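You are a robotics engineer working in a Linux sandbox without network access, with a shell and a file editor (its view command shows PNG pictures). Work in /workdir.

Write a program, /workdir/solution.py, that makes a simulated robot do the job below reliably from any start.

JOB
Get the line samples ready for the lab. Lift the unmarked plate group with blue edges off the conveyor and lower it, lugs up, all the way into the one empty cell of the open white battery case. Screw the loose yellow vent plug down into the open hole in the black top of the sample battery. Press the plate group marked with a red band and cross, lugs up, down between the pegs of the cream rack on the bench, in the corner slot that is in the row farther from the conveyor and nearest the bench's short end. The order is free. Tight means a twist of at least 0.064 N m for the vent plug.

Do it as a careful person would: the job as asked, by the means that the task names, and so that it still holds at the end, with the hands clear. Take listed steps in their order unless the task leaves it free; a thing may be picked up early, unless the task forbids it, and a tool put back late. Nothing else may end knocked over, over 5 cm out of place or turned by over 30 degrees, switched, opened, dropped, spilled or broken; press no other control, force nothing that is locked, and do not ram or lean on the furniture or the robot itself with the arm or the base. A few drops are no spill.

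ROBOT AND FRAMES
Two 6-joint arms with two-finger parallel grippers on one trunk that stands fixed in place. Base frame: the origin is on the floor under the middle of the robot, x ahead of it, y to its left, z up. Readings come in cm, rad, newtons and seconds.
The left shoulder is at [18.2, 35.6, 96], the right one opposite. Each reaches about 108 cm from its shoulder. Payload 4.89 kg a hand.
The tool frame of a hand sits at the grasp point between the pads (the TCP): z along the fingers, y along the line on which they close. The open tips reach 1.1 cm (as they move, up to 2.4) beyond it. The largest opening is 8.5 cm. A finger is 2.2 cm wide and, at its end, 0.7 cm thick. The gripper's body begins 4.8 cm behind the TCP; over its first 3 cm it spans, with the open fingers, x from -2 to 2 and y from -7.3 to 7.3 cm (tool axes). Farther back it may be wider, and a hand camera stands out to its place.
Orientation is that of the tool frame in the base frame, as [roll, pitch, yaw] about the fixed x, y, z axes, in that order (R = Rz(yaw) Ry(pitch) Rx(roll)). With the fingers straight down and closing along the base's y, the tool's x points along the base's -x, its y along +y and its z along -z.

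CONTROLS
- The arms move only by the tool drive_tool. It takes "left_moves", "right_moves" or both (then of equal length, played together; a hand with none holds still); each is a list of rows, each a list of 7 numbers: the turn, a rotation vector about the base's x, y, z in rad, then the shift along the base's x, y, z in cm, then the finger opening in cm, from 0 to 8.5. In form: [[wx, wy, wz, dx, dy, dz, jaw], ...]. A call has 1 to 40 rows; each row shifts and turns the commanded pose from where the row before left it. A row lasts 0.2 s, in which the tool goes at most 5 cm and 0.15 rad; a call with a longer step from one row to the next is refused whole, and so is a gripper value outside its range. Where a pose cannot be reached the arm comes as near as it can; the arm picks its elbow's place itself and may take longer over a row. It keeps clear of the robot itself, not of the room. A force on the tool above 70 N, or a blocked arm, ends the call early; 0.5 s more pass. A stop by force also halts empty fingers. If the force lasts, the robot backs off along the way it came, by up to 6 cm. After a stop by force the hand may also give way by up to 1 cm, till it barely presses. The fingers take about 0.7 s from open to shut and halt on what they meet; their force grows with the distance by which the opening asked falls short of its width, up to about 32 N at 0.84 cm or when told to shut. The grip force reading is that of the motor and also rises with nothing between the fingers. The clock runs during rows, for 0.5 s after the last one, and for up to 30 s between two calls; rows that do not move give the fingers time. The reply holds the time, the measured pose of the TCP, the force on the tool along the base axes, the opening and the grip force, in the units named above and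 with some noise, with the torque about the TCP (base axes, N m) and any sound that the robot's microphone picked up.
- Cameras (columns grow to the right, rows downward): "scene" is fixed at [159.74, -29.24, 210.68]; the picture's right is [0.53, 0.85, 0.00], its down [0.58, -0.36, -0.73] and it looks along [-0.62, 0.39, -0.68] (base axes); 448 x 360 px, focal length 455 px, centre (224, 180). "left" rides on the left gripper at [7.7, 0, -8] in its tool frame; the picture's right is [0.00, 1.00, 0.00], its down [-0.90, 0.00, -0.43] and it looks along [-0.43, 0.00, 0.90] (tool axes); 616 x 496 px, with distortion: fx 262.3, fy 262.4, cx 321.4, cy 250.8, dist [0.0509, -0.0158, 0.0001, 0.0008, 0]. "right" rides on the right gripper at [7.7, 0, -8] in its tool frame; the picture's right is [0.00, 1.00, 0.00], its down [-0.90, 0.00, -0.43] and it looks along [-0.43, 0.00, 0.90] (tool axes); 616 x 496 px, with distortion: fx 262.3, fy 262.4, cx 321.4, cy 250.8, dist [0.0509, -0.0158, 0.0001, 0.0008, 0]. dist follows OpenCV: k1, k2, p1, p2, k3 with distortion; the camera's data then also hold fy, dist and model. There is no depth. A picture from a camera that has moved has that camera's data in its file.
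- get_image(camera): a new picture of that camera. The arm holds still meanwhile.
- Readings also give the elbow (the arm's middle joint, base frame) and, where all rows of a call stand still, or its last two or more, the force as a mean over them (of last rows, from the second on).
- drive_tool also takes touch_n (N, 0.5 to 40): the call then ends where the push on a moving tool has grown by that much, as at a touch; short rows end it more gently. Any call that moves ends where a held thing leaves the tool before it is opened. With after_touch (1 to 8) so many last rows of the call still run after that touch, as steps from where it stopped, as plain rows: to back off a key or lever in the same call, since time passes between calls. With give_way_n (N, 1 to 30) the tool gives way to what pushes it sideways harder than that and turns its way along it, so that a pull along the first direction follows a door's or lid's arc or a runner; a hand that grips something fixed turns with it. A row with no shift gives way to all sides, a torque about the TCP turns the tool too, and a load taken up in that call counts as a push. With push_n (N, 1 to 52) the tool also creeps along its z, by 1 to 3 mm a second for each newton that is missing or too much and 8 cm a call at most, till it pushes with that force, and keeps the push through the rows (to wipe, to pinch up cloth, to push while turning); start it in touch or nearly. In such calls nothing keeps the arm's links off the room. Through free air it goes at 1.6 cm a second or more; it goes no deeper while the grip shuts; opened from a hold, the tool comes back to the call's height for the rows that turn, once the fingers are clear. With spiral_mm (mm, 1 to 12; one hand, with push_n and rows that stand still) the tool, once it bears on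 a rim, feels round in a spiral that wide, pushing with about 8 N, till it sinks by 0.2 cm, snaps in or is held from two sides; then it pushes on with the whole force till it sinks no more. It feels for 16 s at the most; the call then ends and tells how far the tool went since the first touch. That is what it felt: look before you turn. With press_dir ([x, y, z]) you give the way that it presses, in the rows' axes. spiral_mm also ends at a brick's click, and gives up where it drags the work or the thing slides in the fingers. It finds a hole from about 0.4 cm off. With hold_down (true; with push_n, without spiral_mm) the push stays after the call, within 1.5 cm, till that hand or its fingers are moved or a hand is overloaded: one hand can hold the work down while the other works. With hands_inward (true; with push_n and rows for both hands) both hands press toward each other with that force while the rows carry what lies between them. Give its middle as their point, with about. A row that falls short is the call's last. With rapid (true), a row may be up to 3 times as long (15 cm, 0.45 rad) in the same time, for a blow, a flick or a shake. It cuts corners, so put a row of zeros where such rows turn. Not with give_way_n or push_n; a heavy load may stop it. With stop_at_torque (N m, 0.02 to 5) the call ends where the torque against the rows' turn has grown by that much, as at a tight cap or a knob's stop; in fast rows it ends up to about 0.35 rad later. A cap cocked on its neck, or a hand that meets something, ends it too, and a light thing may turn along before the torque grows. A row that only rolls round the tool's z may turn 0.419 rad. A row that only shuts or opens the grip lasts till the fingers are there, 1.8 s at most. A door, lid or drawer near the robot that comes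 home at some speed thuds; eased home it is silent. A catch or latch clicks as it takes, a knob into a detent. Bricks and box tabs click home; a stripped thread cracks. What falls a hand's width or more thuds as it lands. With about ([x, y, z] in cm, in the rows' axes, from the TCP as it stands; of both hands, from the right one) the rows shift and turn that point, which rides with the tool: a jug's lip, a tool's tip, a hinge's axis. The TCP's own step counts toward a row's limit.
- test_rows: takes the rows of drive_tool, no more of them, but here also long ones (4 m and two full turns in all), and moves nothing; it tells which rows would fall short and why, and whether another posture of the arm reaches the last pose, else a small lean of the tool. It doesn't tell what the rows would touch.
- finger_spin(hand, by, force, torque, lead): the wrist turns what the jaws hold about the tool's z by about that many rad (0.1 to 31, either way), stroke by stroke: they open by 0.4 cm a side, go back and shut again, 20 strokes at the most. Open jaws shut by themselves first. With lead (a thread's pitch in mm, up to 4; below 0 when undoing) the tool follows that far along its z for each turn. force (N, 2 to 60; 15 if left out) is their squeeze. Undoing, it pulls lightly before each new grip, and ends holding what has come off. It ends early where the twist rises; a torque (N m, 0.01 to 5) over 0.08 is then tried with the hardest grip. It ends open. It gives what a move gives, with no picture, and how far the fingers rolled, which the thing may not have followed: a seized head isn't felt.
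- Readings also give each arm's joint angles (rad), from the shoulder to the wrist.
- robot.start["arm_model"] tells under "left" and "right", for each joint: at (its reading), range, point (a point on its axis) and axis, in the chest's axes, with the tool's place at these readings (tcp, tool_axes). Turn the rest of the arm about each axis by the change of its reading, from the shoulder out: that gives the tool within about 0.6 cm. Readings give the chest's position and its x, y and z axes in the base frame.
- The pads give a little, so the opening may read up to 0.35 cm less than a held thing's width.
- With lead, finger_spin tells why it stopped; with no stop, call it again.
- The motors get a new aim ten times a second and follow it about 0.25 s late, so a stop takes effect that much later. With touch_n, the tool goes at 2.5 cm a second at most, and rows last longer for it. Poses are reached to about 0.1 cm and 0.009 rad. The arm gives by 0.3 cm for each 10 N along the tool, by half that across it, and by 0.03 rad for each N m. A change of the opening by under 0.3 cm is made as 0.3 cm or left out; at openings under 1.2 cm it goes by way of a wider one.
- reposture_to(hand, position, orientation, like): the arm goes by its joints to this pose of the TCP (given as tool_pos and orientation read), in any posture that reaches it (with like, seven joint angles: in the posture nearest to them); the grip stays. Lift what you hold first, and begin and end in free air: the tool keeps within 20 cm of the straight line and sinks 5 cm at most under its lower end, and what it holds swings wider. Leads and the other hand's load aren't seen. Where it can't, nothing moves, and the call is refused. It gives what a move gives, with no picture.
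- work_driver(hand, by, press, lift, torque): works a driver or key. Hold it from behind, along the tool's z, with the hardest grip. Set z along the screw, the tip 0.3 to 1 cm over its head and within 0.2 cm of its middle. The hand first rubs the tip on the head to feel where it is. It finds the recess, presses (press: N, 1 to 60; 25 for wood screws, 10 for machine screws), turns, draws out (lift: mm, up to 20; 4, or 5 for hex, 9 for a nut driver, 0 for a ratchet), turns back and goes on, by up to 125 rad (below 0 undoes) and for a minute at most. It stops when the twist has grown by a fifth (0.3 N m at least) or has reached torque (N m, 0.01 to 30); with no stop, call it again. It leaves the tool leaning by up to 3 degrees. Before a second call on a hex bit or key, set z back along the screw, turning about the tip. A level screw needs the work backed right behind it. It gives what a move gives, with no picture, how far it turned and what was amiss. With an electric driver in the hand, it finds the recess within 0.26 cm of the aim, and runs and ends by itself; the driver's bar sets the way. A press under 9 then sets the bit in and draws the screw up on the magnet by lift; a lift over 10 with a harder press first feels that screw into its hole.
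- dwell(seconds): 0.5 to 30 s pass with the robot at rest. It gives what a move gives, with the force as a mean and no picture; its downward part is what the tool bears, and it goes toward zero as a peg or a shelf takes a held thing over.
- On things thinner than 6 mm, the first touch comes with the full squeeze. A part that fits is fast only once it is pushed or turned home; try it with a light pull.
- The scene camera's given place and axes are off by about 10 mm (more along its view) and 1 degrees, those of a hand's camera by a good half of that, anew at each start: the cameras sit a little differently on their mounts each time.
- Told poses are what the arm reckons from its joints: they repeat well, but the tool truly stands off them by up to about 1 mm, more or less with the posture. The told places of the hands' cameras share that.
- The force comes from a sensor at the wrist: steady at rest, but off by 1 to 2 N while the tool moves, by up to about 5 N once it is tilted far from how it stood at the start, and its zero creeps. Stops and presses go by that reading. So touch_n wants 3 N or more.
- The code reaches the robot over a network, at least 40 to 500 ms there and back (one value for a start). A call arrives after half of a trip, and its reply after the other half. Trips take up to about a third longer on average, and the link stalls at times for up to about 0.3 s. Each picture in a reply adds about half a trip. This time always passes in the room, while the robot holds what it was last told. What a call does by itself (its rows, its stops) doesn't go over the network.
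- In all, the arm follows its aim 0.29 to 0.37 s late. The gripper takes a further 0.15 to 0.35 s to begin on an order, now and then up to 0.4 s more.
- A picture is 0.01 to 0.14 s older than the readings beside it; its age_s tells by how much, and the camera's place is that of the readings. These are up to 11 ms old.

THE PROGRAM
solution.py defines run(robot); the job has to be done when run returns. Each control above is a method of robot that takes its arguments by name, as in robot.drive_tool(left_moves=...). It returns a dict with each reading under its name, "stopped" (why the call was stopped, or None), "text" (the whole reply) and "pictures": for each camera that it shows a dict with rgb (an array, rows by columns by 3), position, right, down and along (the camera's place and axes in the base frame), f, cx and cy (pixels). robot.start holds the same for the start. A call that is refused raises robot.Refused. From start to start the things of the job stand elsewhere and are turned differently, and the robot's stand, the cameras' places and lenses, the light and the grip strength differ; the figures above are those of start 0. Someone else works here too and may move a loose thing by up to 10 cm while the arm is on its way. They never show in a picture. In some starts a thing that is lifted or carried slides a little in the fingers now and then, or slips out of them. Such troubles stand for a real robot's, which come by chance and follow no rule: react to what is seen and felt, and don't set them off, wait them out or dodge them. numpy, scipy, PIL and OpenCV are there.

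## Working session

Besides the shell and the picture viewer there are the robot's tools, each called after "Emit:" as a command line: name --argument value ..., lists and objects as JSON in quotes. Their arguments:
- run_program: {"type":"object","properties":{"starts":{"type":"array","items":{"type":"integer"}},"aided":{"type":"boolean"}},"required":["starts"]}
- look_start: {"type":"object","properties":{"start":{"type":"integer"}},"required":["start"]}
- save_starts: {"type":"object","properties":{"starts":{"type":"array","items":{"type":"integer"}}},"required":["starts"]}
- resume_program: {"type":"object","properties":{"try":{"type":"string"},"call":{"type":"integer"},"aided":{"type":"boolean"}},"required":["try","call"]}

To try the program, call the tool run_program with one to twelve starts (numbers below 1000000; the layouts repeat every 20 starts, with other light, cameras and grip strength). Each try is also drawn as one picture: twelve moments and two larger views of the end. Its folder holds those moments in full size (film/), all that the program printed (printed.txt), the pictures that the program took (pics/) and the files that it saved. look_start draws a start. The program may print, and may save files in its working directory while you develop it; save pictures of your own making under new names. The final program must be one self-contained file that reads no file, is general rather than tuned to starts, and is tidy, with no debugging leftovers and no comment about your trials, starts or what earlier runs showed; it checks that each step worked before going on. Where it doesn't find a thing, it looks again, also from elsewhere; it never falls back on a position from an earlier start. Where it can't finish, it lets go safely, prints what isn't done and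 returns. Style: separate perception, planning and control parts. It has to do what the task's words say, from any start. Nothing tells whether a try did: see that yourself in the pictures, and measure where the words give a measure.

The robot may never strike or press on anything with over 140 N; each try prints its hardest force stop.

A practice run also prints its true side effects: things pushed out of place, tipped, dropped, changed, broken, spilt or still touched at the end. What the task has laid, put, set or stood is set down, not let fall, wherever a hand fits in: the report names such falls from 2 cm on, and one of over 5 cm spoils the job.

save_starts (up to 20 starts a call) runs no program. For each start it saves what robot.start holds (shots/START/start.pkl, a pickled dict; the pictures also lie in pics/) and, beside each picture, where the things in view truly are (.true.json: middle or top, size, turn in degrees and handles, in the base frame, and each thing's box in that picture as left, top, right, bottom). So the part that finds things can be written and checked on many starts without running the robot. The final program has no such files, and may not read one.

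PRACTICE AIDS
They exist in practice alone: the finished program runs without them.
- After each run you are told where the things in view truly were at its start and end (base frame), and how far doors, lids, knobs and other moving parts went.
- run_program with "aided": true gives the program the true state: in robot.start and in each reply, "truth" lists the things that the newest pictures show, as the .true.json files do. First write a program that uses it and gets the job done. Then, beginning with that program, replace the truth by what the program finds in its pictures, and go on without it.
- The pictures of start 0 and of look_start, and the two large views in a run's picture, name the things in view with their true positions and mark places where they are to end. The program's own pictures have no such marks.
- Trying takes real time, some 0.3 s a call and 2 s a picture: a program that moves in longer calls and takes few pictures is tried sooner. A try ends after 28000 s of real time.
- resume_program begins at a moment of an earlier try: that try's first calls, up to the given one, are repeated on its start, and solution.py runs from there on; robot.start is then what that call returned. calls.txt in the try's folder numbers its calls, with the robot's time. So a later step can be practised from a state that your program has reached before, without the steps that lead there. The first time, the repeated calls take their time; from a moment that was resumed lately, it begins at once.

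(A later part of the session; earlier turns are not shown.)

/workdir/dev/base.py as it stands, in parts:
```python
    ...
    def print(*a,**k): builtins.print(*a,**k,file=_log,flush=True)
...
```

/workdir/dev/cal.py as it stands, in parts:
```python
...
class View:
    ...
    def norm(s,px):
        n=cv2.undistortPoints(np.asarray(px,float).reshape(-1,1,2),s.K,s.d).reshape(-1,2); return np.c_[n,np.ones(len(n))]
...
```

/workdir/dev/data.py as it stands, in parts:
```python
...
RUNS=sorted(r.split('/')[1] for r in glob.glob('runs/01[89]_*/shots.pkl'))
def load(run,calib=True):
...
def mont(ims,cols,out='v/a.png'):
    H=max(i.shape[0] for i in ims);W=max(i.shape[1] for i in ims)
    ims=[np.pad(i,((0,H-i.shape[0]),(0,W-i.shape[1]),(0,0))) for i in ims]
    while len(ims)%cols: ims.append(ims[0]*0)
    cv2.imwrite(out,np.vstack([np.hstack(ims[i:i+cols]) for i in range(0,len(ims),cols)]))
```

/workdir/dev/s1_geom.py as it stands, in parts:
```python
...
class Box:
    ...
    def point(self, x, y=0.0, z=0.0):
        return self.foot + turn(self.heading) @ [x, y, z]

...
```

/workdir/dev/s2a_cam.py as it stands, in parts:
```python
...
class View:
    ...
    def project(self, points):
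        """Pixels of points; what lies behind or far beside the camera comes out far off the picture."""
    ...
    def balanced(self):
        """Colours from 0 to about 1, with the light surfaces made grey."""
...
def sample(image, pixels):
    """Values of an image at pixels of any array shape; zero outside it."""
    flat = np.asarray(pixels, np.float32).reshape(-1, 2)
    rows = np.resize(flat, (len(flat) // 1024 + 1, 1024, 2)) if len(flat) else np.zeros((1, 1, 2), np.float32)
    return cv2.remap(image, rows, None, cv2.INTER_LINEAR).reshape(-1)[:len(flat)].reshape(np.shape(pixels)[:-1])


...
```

```bash
cd /workdir; cat dev/e12.py dev/data.py dev/t10.py dev/t11.py dev/lg.sh dev/mont.py
```

```text
SURVEY={'right':[(50,-20,136,0,0),(48,-8,130,75,-15),(66,-6,126,45,0),(80,-30,128,0,15),(70,-36,130,-60,10),(52,-16,127,-115,-10)],
        'left':[(52,26,134,0,0),(50,14,128,-115,-15),(64,20,126,-55,-10),(66,24,126,70,-5),(76,32,125,35,25),(80,46,124,0,25)]}
def run(robot):
    rd=dict(robot.start); A={h:Arm(robot,h,rd) for h in('left','right')}; tr=list(robot.start['truth']); shots=[]
    def shot(h,name):
        r=robot.get_image(camera=h); tr[:0]=r['truth']; p=dict(r['pictures'][h]); p['rgb']=cv2.imencode('.png',np.asarray(p['rgb']))[1]
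        shots.append(dict(name=name,hand=h,pic=p,truth=r['truth'],gap=A[h].gap,tcp=A[h].pose().point,axes=A[h].axes))
    obs=[Box(np.array([90,0,0.]),0,np.array([150,200,90.]))]
    def go(h,P):
        o='left' if h=='right' else 'right'
        other=Spheres(body(o,[A[o].aim],hand_spheres(8.5))[1][0]+[0,0,0,2])
        A[h].follow(route(h,A[h].aim,P,hand_spheres(8.5),obs+[other]))
        if np.linalg.norm(A[h].pose().point-P.point)>.4: log('MISSED',P)
    def look(h,T,hd,d,name,tilt=0):
        go(h,viewpoint(h,np.array(T,float),hd,d,obs,tilt)); shot(h,name)
    go('left',Pose(np.array([38,55,130.]),0,0))
    for i,s in enumerate(SURVEY['right']): go('right',Pose(np.array(s[:3],float),*s[3:])); shot('right','s%d'%i)
    b=find(tr,'dry sample battery')[0]; bat=Box(at_height(b['centre'],90),b['yaw']+90,np.array([28.4,13.7,20]))
    hole=bat.point(-11.33,2.27,17.4)
    plug=at_height(min(find(tr,'vent plug'),key=lambda t:t['centre'][2])['centre'],90)
    red=Box(at_height(find(tr,'red-crossed plate group')[0]['centre'],90),45,np.array([11.8,3.8,15.1])); case=Box(red.foot+[26.2,16.3,0],45,CASE)
    slot=np.array(find(tr,'fourth rack slot')[0]['top']); obs+=[bat,red,case,Box(slot+10*direction(45)-10*direction(135),45,np.array([40,35,7.]))]
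    a=bearing(hole-ARM_BASE)
    look('right',bat.point(-5,2.27,18),a-40,22,'bat0'); look('right',bat.point(-5,2.27,18),a+40,22,'bat1')
    look('right',slot+3*direction(0),0,27,'rack0'); look('right',slot+3*direction(0),70,27,'rack1')
    look('right',plug,45,24,'plug0',10)
    look('right',red.point(0,0,10),110,24,'red0',10); look('right',red.point(0,0,10),45,22,'red1',10)
    look('right',case.top,45,22,'case0')
    go('right',Pose(np.array([38,-40,130.]),0,0))
    for i,s in enumerate(SURVEY['left']): go('left',Pose(np.array(s[:3],float),*s[3:])); shot('left','s%d'%i)
    g=Box(at_height(find(tr,'plate group')[0]['centre'],92),45,np.array([11.8,3.8,15.1])); obs+=[g,Box(at_height(g.foot,0),45,np.array([26,200,102.]))]
    look('left',g.point(0,0,9),20,24,'blue0',30); look('left',g.point(0,0,9),45,22,'blue1',40)
    look('left',case.top,-45,22,'case0'); look('left',case.top,20,22,'case1')
    pickle.dump(shots,open('shots.pkl','wb'))
import glob,pickle,os,time
exec(''.join(open(f).read() for f in sorted(glob.glob('dev/s[123]*.py'))))
np.set_printoptions(precision=2,suppress=True,linewidth=200)
U=direction(45); V=direction(135)
RUNS=sorted(r.split('/')[1] for r in glob.glob('runs/01[89]_*/shots.pkl'))
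def load(run,calib=True):
    S=pickle.load(open(f'runs/{run}/shots.pkl','rb')); W={'left':{},'right':{}}; T={}; plugs=set()
    for s in S:
        p=dict(s['pic']); p['rgb']=cv2.imdecode(p['rgb'],1); v=View(p,s['gap']); v.shot=s; W[s['hand']][s['name']]=v
        for t in s['truth']:
            T[t['name']]=t
            if t['name']=='vent plug': plugs.add(tuple(t['centre']))
    T['plugs']=np.array(sorted(plugs,key=lambda c:c[2]))
    f=f'v/cal_{run}.pkl'
    if not os.path.exists(f):
        E={}
        for h in W:
            c=Camera()
            for n,v in W[h].items():
                c.add(v)
                if n=='s5': c.calibrate(); E[h,'survey']=c.error.copy()
            c.calibrate(); E[h]=c.error
        pickle.dump(E,open(f,'wb'))
    E=pickle.load(open(f,'rb'))
    for h in W:
        for v in W[h].values(): v.mount(E[h] if calib is True else E[h,calib])
    T['E']=E
    red=at_height(T['red-crossed plate group']['centre'],90); T['red']=Box(red,45,GROUP)
    T['blue']=Box(at_height(T['plate group']['centre'],92),45,GROUP); T['case']=Box(at_height(T['empty battery case']['centre'],90),45,CASE)
    b=T['dry sample battery']; T['bat']=Box(at_height(b['centre'],90),b['yaw']+90,BATTERY); T['slot']=np.array(T['fourth rack slot']['top'])
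    return W,T
def plane(v,O,A,B,ra,rb,res,grid=1,gamma=1):
    a=np.arange(ra[0],ra[1],res); b=np.arange(rb[1],rb[0],-res)
    P=O+a[None,:,None]*A+b[:,None,None]*B
    uv=v.project(P).astype(np.float32)
    im=cv2.remap(v.rgb[:,:,::-1].copy(),uv[...,0],uv[...,1],cv2.INTER_CUBIC); im=(255*(im/255)**gamma).astype(np.uint8)
    if grid:
        for x in np.arange(np.ceil(ra[0]/grid)*grid,ra[1],grid):
            for y in np.arange(np.ceil(rb[0]/grid)*grid,rb[1],grid):
                cv2.circle(im,(int(round((x-ra[0])/res)),int(round((rb[1]-y)/res))),1 if (x%5 or y%5) else 2,(0,255,0) if (x%5 or y%5) else (0,0,255),-1)
        for x in np.arange(np.ceil(ra[0]/5)*5,ra[1],5): cv2.putText(im,'%d'%x,(int((x-ra[0])/res),12),0,.4,(255,0,255),1)
        for y in np.arange(np.ceil(rb[0]/5)*5,rb[1],5): cv2.putText(im,'%d'%y,(0,int((rb[1]-y)/res)),0,.4,(255,0,255),1)
    return im
def mont(ims,cols,out='v/a.png'):
    H=max(i.shape[0] for i in ims);W=max(i.shape[1] for i in ims)
    ims=[np.pad(i,((0,H-i.shape[0]),(0,W-i.shape[1]),(0,0))) for i in ims]
    while len(ims)%cols: ims.append(ims[0]*0)
    cv2.imwrite(out,np.vstack([np.hstack(ims[i:i+cols]) for i in range(0,len(ims),cols)]))
exec(open('dev/data.py').read())
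def err(p,h,box,per=180):
    d=(at_height(p,box.foot[2])-box.foot)@turn(box.heading); return '(%5.2f %5.2f %4.1f)'%(d[0],d[1],wrap(h-box.heading,per))
for r in RUNS:
    W,T=load(r,'survey'); T['rack']=Box(T['slot']+10.25*U-11.25*V-.8*UP,45,RACK); T['plug']=Box(at_height(T['plugs'][0],90),0,RACK)
    R=[v for n,v in W['right'].items() if n[0]=='s']; L=[v for n,v in W['left'].items() if n[0]=='s']
    print(r)
    for name,f,vs,z in (('red',search_red_group,R,90),('plug',search_plug,R,90),('bat',search_battery,R,90),('rack',search_rack,R,90),('case',search_case,L,90),('blue',search_blue_group,L,92)):
        t=time.time(); P=f(Ground(vs),z); print('  %-5s'%name,' '.join('%.2f'%p[0] for p in P),err(P[0][1],P[0][2],T[name],360 if name=='bat' else 180),'%.1fs'%(time.time()-t))
exec(open('dev/data.py').read())
import sys
def err(f,box,per=180):
    d=(f.point-box.foot)@turn(box.heading); return '(%5.2f %5.2f %5.2f %4.1f) %.2f/%-4d'%(*d,wrap(bearing(f.axes[:,0])-box.heading,per),f.score,f.samples)
out={}
for r in RUNS:
    W,T=load(r); T['rack']=Box(T['slot']+10.25*U-11.25*V-.8*UP,45,RACK); T['plug']=Box(at_height(T['plugs'][0],90),0,RACK)
    R=[v for n,v in W['right'].items() if n[0]=='s']; L=[v for n,v in W['left'].items() if n[0]=='s']
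    rng=np.random.default_rng(0)
    for name,model,hand,z in (('red',RED_GROUP_MODEL,'right',90),('plug',PLUG_MODEL,'right',90),('bat',battery_model(CELL_X[1:]),'right',90),('rack',RACK_MODEL,'right',90),('case',CASE_MODEL,'left',90),('blue',BLUE_GROUP_MODEL,'left',92),('case',CASE_MODEL,'right',90)):
        if len(sys.argv)>1 and name not in sys.argv: continue
        B=T[name]; S=[v for n,v in W[hand].items() if n[0]=='s']; C=[v for n,v in W[hand].items() if n.startswith(name)]
        p=B.foot+np.r_[rng.uniform(-.7,.7,2),0]; a=turn(B.heading+rng.uniform(-3,3)*(name!='plug')); yaw=0 if name=='plug' else 5; t=time.time()
        scr=[T[k] for k in('bat','case') if k!=name]
        f1=fit_edges(S,model,p,a,[1.2,1.2,0,0,0,yaw],scr); f2=fit_edges(C[-1:],model,p,a,[1.2,1.2,0,0,0,yaw],scr); f3=fit_edges(S+C,model,f1.point,f1.axes,[.4,.4,.4,0,0,yaw/3],scr)
        f4=fit_edges(C[-1:],model,p+[5,3,0],a,[1.2,1.2,0,0,0,yaw],scr)
        out.setdefault((name,hand),[]).append('%s S%s one%s all%s wrong %.2f %.1fs'%(r[9:].rjust(2),err(f1,B),err(f2,B),err(f3,B),f4.score,time.time()-t))
for k in out: print(k); print('\n'.join(out[k]))
#!/bin/bash
cat runs/$1/log.txt | sed 's/stopped in row/ROW/; s/the force on the tool changed by as much as was asked.*/TOUCH/; s/; the commanded pose.*//' | cut -c1-${2:-190}
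import sys,cv2,numpy as np
# usage: mont.py out cols scale files...
out,cols,sc=sys.argv[1],int(sys.argv[2]),float(sys.argv[3]); ims=[]
for f in sys.argv[4:]:
    crop=None
    if ':' in f: f,c=f.split(':'); crop=list(map(int,c.split(',')))
    im=cv2.imread(f)
    if crop: im=im[crop[1]:crop[3],crop[0]:crop[2]]
    im=cv2.resize(im,None,fx=sc,fy=sc,interpolation=cv2.INTER_CUBIC if sc>=1 else cv2.INTER_AREA)
    cv2.putText(im,f.split('/')[-1][:-4],(4,14),0,0.45,(0,255,0),1); ims.append(im)
H=max(i.shape[0] for i in ims);W=max(i.shape[1] for i in ims)
ims=[np.pad(i,((0,H-i.shape[0]),(0,W-i.shape[1]),(0,0))) for i in ims]
while len(ims)%cols: ims.append(ims[0]*0)
cv2.imwrite(out,np.vstack([np.hstack(ims[i:i+cols]) for i in range(0,len(ims),cols)]))
```

```bash
cd /workdir; cat dev/e6.py; echo -----; cat dev/e11.py; echo ----; cat dev/t12.py
```

```text
def run(robot):
    h=H(robot); N=['plate group']; l='left'; r='right'
    tr=robot.start['truth']
    g=np.array(find(tr,N[0])[0]['centre'])*[1,1,0]
    h.go(r,[38,-35,128],tool(0,0))
    h.go(l,[55,30,128],tool(0,0)); tr=h.pic(l)['truth']
    case=np.array(find(tr,'empty battery case')[0]['centre'])*[1,1,0]; cell=case+2.265*U; print(cell)
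    R=tool(45,55); p=g-5.5*U+104.4*Z
    h.go(l,g-30*U+122*Z,R); h.go(l,p-7*R[:,2],R); h.pic(l); h.go(l,p,R,step=2); h.grip(l,0,4)
    h.go(l,p+.8*Z,step=.4); tru(h,N,l); h.go(l,p+.8*Z-6.5*U,step=1); tru(h,N,l); h.go(l,p-6.5*U,step=.4); h.grip(l,8.5)
    h.go(l,p-6.5*U-3*R[:,2]+2*Z); tr=tru(h,N,l); g=np.array(find(tr,N[0])[0]['centre'])*[1,1,0]
    R=tool(45,50); p=g-.7*U+105.15*Z; print(ik(l,p,R))
    h.go(l,p-4*R[:,2],R); h.go(l,p,R,step=2); h.grip(l,0,4)
    h.go(l,p+1.5*Z,step=.5); tru(h,N,l)
    for dz,du in ((2.5,2),(4,6),(9,12),(17,19)):
        h.go(l,p+dz*Z-du*U,step=1.5); tru(h,N,l)
        if h.st['left_contact_force'][2]>-7: h.save(); return
    R=tool(-45,50); D=-V; q=cell-.7*D
    h.go(l,q+121.5*Z,R,step=3); tru(h,N); h.pic(l)
    if h.st['left_contact_force'][2]>-7: h.save(); return
    h.go(l,q+117*Z,R,step=.5,touch_n=5); h.go(l,q+108.9*Z,R,step=1,touch_n=8); tr=tru(h,N,l)
    if h.st['stopped']: h.save(); return
    gg=find(tr,N[0])[0]; c=np.array(gg['centre']); top=gg['foot_top_z'][1]
    for t in (10,15,20,25,30):
        R2=tool(45,t); tip=c*[1,1,0]+4.35*D+(top-1.55+1.1*np.sin(np.radians(t)))*Z; p2=tip-2.45*R2[:,2]
        sl=min(ik(r,p2,R2)[1],ik(r,p2-4*R2[:,2],R2)[1]); print(t,sl)
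        if sl>1: break
    h.go(r,p2-12*R2[:,2]+8*D-4*U,R2,jaw=3.2); h.pic(r); h.pic('scene')
    print(robot.test_rows(right_moves=h.rows(r,p2-4*R2[:,2],R2,3.2))['text'])
    h.go(r,p2-4*R2[:,2],R2,step=2); h.pic(r); h.go(r,p2,R2,step=1,touch_n=6); h.pic(r); h.pic('scene'); h.grip(r,0,4); h.show(l)
    h.grip(l,5.5); h.show(r); pl,Rl=h.cmd[l]; h.go(l,pl-8*Rl[:,2]); tru(h,N,r)
    h.go(r,p2-6*Z,step=.4,touch_n=8); dwell(h,r); tru(h,N,r); h.grip(r,2.2); tru(h,N,r); h.go(r,p2+2*Z,step=1); tru(h,N,r)
    h.save()
-----
def plug_pose(c,heading,tilt):
    return Pose(np.array(c,float)+(2.39*cosd(tilt)+1.1*sind(tilt)+.15)*UP-max(0,2.39*sind(tilt)-.6)*direction(heading),heading,tilt)
def run(robot):
    rd=dict(robot.start); r=Arm(robot,'right',rd); global trace; tr0=trace
    def pl(c):
        t=robot.get_image(camera='right')['truth']; t=min(find(t,'vent plug'),key=lambda x:np.linalg.norm(np.array(x['centre'])[:2]-c[:2])); return t
    def twist():
        r.call('dwell',seconds=.5); return r.reading('ft_torque')[2]+np.cross(r.pose().point-hole,r.force)[2]/100
    far=r.aim.tilt>20
    hole=at_height(pl(r.aim.point)['centre'],107.5); hi,lo,t=(0,-40,40) if far else (30,-10,0)
    r.grip(3.6)
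    for jaw,tq in ((2.25,.15),)*(4 if far else 1)+((2.4,None),(2.25,None),(2.0,None),(0,None),(0,None)):
        trace=lambda *a:None
        r.follow([plug_pose(hole,a,t) for a in np.linspace(r.aim.heading,hi,8)]); b0=twist(); r.grip(jaw); gf=r.reading('gripper_force')
        out=[]
        if tq:
            r.call('drive_tool',right_moves=[[0,0,-np.radians(2),0,0,-.002,jaw]]*20,about=list(hole+UP-r.aim.point),stop_at_torque=tq); txt=rd['text'][-150:] if rd['stopped'] else ''; out.append((round(r.pose().heading),round(twist(),3))); r.take_measured_aim()
        else:
            txt=''
            for a in (hi-3,hi-6,hi-12,hi-24):
                r.follow([plug_pose(hole,b,t) for b in np.linspace(r.aim.heading,a,4)]); txt+=' '.join(l for l in rd['text'].split('\n') if 'heard' in l); out.append((a,round(float(twist()),3)))
        F=r.force; r.grip(3.6); b1=twist(); p=pl(hole)
        log(jaw,tq,'gf',gf,'base %.3f %.3f'%(b0,b1),out,F,p['yaw'],p['centre'],txt)
----
exec(open('dev/data.py').read())
D=[load(r) for r in RUNS[1:7]]
def case(p):
    l,w,pitch,lw=p
    return [edges('light',painted(rectangle(2*l,2*w,16),UP)+[((x*pitch,-6,16),(x*pitch,6,16),(1,0,0),UP,UP) for x in range(-2,3)],0.8,lw)]
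def sep(p):
    return [edges('violet',box_outline((-p[0],-p[1],p[2]),(p[0],p[1],p[3]),lambda a,b:a[0] or b[0] or a[2]+b[2]>0),.6)]
def plates(p):
    return [edges('dark',box_outline((-p[0],-p[1],p[2]),(p[0],p[1],12.3),lambda a,b:(a[1] or b[1]) and a[2]+b[2]<=0),.8)]
def band(p): return [edges('red',painted(rectangle(p[0],p[1],p[2]),UP),.3)]
def cross(p): return [edges('red',[((-p[0]*s,p[1]*y,p[2]-p[3]),(p[0]*s,p[1]*y,p[2]+p[3]),UP,(0,y,0),(0,y,0)) for s in(-1,1) for y in(-1,1)],1,.9)]
def plug(p): return [edges('yellow',cylinder_outline(0,0,p[0],p[1]-p[2],p[2]))]
def lid(p): return [edges('dark',box_outline((-p[0],-p[1],15.6),(p[0],p[1],p[2]),lambda a,b:a[2]+b[2]>0),1.)]
def row(p): return [edges('yellow',[s for k in range(1,6) for s in cylinder_outline((k-2.5)*p[0],p[1],p[2],p[3]-p[4],p[4])])]
def opt(name,f,p,hand,pre):
    p=np.array(p,float); items=[]
    for W,T in D:
        T['plug']=Box(at_height(T['plugs'][0],90),0,RACK)
        for nm,hd,pr in zip(name,hand,pre): items.append(([v for n,v in W[hd].items() if n.startswith(pr)],T[nm]))
    def sc(p):
        m=f(p); return np.mean([fit_edges(v,m,B.foot,turn(B.heading),[.15,.15,0,0,0,0]).score for v,B in items])
    best=sc(p)
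    for st in (.2,.1,.05):
        for rep in range(2):
            for i in range(len(p)):
                for sg in (1,-1):
                    while True:
                        q=p.copy(); q[i]+=sg*st*(.2 if (f is case and i==2) or (f is row and i==0) else 1); s=sc(q)
                        if s<=best+1e-4: break
                        p,best=q,s
    print(f.__name__,name,p.round(3),round(best,3),flush=True)
opt(['case'],case,[13.65,6.3,4.53,.3],['left'],[('case',)])
opt(['blue'],sep,[5.85,1.55,0,13.3],['left'],[('blue',)])
opt(['red'],sep,[5.85,1.55,0,13.3],['right'],[('red','s2')])
opt(['red'],plates,[5.35,1.72,0],['right'],[('red','s2','s5')])
opt(['red'],band,[2.5,3.5,13.35],['right'],[('red','s2','s5')])
opt(['red'],cross,[4,1.75,6.2,4],['right'],[('red','s2','s5')])
opt(['plug'],plug,[1.35,1.6,0],['right'],[('plug','s2','s5','red')])
opt(['bat'],lid,[14,6.7,17.4],['right'],[('bat','s3')])
opt(['bat'],row,[4.53,2.27,1.35,19,17.4],['right'],[('bat','s3')])
```

```bash
cd /workdir; ls runs/019_start9 runs/011_start1; python - <<'E'
exec(open('dev/data.py').read())
W,T=load('019_start9')
for k,v in T.items():
    if k not in('E',): print(k,v)
ims=[]
for r in RUNS:
    W,T=load(r)
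    ims.append(W['left']['blue1'].rgb[:,:,::-1])
mont([cv2.resize(i,None,fx=.75,fy=.75,interpolation=cv2.INTER_AREA) for i in ims],4)
E
```

```text
runs/011_start1:
calls.txt
film
film.png
log.txt
pics
printed.txt
shots.pkl
solution.py

runs/019_start9:
calls.txt
film
film.png
log.txt
pics
printed.txt
shots.pkl
solution.py
plate group {'name': 'plate group', 'centre': [111.0, 50.6, 99.5], 'size': [11.8, 3.8, 15.1], 'yaw': 45.0, 'tilt': 0, 'foot_top_z': [92.0, 107.1]}
dry sample battery {'name': 'dry sample battery', 'centre': [76.9, -25.9, 99.6], 'size': [13.7, 28.4, 19.3], 'yaw': 54.0, 'tilt': 0, 'foot_top_z': [90.0, 109.3]}
red-crossed plate group {'name': 'red-crossed plate group', 'centre': [46.7, -5.7, 97.5], 'size': [11.8, 3.8, 15.1], 'yaw': 45.0, 'tilt': 0, 'foot_top_z': [90.0, 105.1]}
fourth rack slot {'name': 'fourth rack slot', 'top': [86.3, -5.0, 90.8], 'size': [12.4, 4.3], 'yaw': 45.0}
vent plug {'name': 'vent plug', 'centre': [81.2, -31.7, 108.2], 'size': [2.7, 2.7, 1.6], 'yaw': 54.0, 'tilt': 0, 'foot_top_z': [107.4, 109.0]}
white plate group {'name': 'white plate group', 'centre': [64.8, 2.6, 97.9], 'size': [11.8, 3.8, 15.1], 'yaw': 135.0, 'tilt': 0, 'foot_top_z': [90.4, 105.5]}
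empty battery case {'name': 'empty battery case', 'centre': [72.8, 10.6, 98.0], 'size': [13.7, 27.6, 16.0], 'yaw': 135.0, 'tilt': 0, 'foot_top_z': [90.0, 106.0]}
rubber stamp {'name': 'rubber stamp', 'centre': [110.3, -38.2, 93.9], 'size': [6.2, 3.2, 7.8], 'yaw': 45.0, 'tilt': 0, 'foot_top_z': [90.0, 97.8], 'handles': [[110.3, -38.2, 96.1]]}
third case cell {'name': 'third case cell', 'top': [74.4, 12.2, 90.4], 'size': [12.3, 4.2], 'yaw': 135.0}
tamper foot {'name': 'tamper foot', 'centre': [81.1, 79.5, 110.5], 'moves': 'slides', 'axis': [0.0, 0.0, -1.0], 'now': -0.0, 'shut_open': [0.0, 2.8]}
slat belt {'name': 'slat belt', 'centre': [92.6, 68.9, 91.6], 'moves': 'slides', 'axis': [-0.71, 0.71, 0.0], 'now': -0.0, 'shut_open': [0.0, 52.0]}
plugs [[ 66.5  -8.5  90.8]
 [ 77.5 -29.  108.2]
 [ 73.8 -26.4 108.2]
 [ 81.2 -31.7 108.2]
 [ 70.1 -23.7 108.2]
 [ 66.4 -21.  108.2]]
red Box(foot=array([46.7, -5.7, 90. ]), heading=45, size=array([11.8,  3.8, 13.3]), rounding=0.0)
blue Box(foot=array([111. ,  50.6,  92. ]), heading=45, size=array([11.8,  3.8, 13.3]), rounding=0.0)
case Box(foot=array([72.8, 10.6, 90. ]), heading=45, size=array([27.6, 13.7, 16. ]), rounding=0.0)
bat Box(foot=array([ 76.9, -25.9,  90. ]), heading=144.0, size=array([28.4, 13.7, 17.4]), rounding=0.0)
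slot [86.3 -5.  90.8]
```

View /workdir/v/a.png

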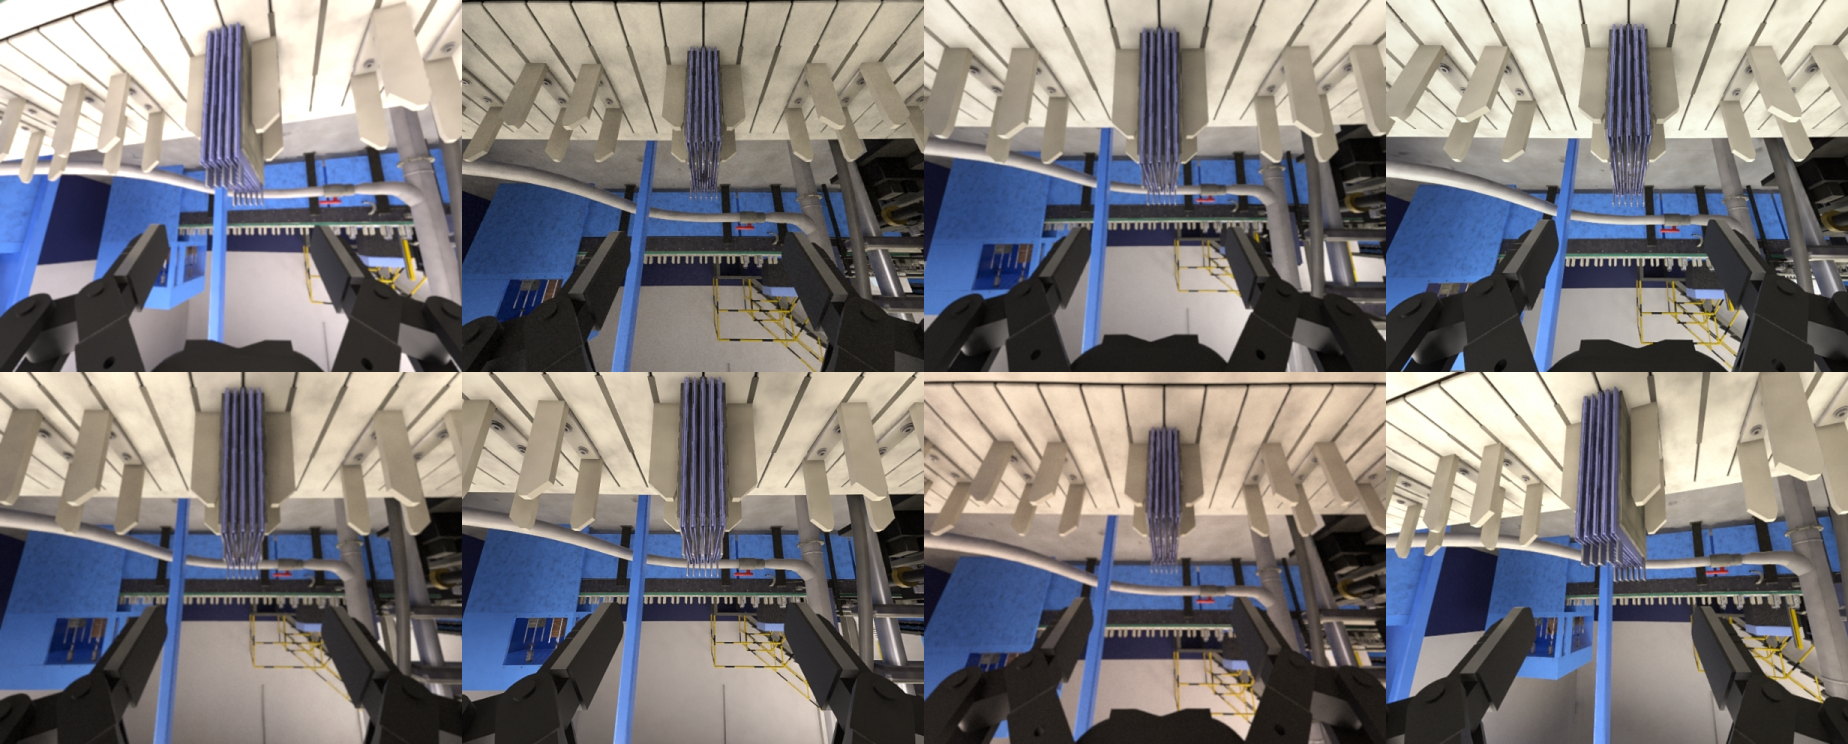

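View /workdir/runs/019_start9/film.png

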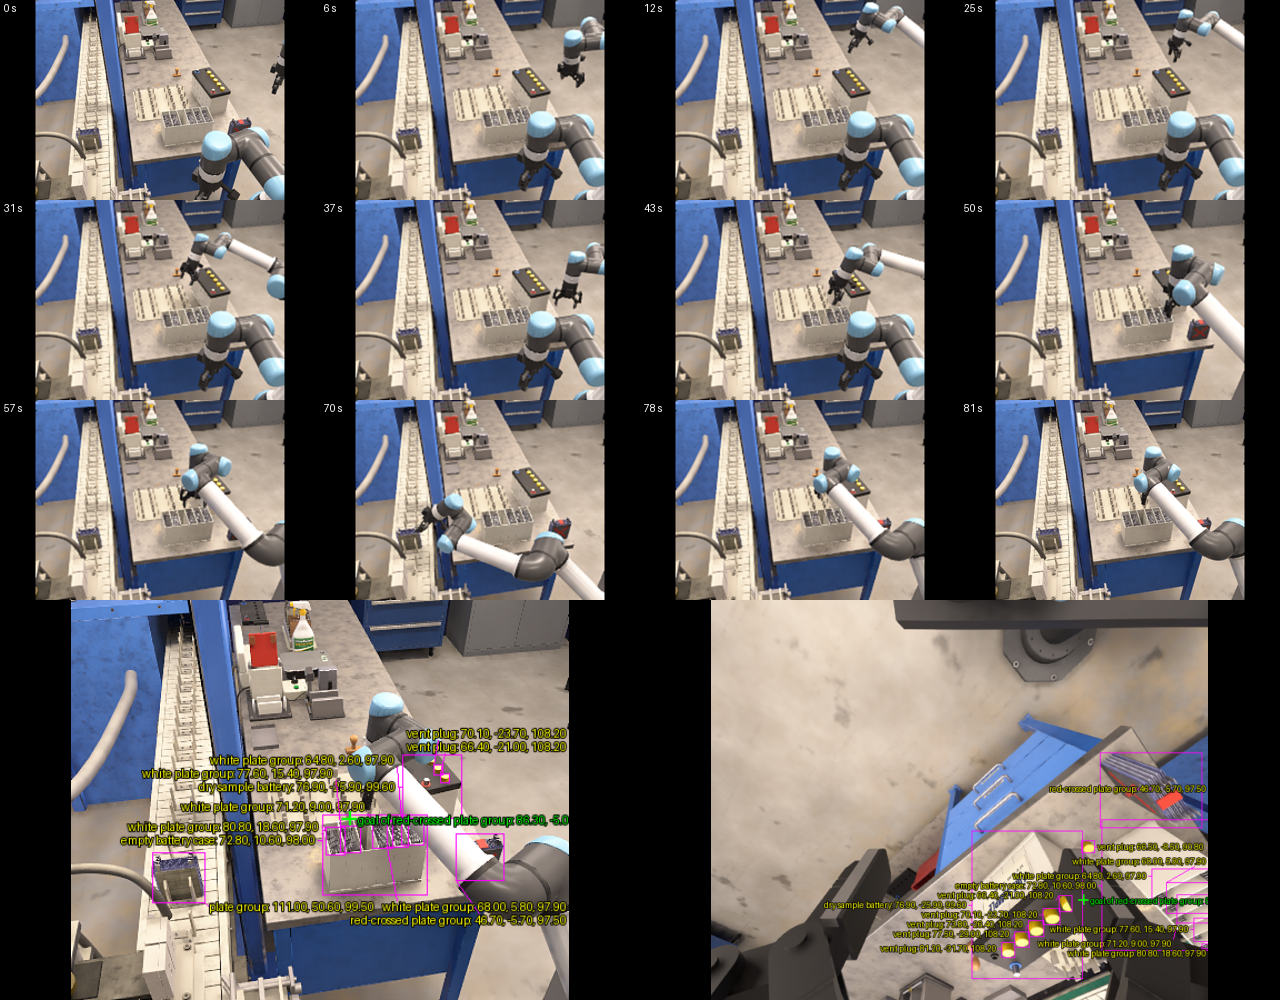

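```bash
cd /workdir; cat > dev/t13.py <<'E'
exec(open('dev/data.py').read())
ims=[]
for r in RUNS:
    W,T=load(r); B=T['blue']
    for n in ('blue1',):
        v=W['left'][n]
        P=np.array([B.point(-5.9,y,z) for y in np.arange(-1.4,1.4,.05) for z in np.arange(2,12,.5)])
        px=v.project(P); c=np.stack([sample(v.balanced[...,k],px) for k in range(3)],1)
        top=c[c[:,2]>np.percentile(c[:,2],60)].mean(0); low=c[c[:,2]<np.percentile(c[:,2],20)].mean(0)
        b=v.balanced; m=(b[...,2]>1.5*b[...,0])&(b[...,2]>.6); mm=b[m].mean(0)
        m=(b[...,2]>1.4*b[...,1])&(b[...,2]<.45)&(np.arange(616)<200); nn=b[m].mean(0) if m.any() else 0
        print(r,'sep',top,'gaps',low,'machine',mm,'navy',nn)
for r in RUNS[::2]:
    W,T=load(r); B=T['blue']
    for n in ('s4','s5','blue0','blue1'):
        v=W['left'][n]; c=v.project(B.point(0,0,7)); s=v.lens[0,0]/np.linalg.norm(B.point(0,0,7)-v.place)*13
        M=np.array([[200/s,0,200-c[0]*200/s],[0,200/s,200-c[1]*200/s]])
        ims.append(cv2.warpAffine(v.rgb[:,:,::-1],M,(400,400),flags=cv2.INTER_CUBIC))
mont(ims,4)
E
python dev/t13.py
```

```text
018_start7 sep [0.53 0.55 0.75] gaps [0.22 0.23 0.35] machine [0.37 0.55 0.91] navy [0.12 0.14 0.29]
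018_start8 sep [0.45 0.47 0.68] gaps [0.18 0.18 0.24] machine [0.29 0.45 0.81] navy [0.07 0.11 0.27]
019_start0 sep [0.38 0.4  0.58] gaps [0.15 0.15 0.2 ] machine [0.29 0.44 0.76] navy [0.09 0.12 0.28]
019_start13 sep [0.43 0.44 0.63] gaps [0.16 0.16 0.2 ] machine [0.31 0.46 0.8 ] navy [0.11 0.12 0.24]
019_start15 sep [0.37 0.39 0.57] gaps [0.15 0.15 0.2 ] machine [0.28 0.42 0.75] navy [0.08 0.12 0.28]
019_start2 sep [0.4  0.42 0.62] gaps [0.15 0.14 0.17] machine [0.31 0.47 0.82] navy [0.08 0.12 0.29]
019_start3 sep [0.35 0.36 0.52] gaps [0.16 0.16 0.23] machine [0.27 0.41 0.74] navy [0.09 0.11 0.24]
019_start9 sep [0.43 0.44 0.64] gaps [0.16 0.16 0.26] machine [0.32 0.47 0.83] navy [0.1  0.11 0.24]
```

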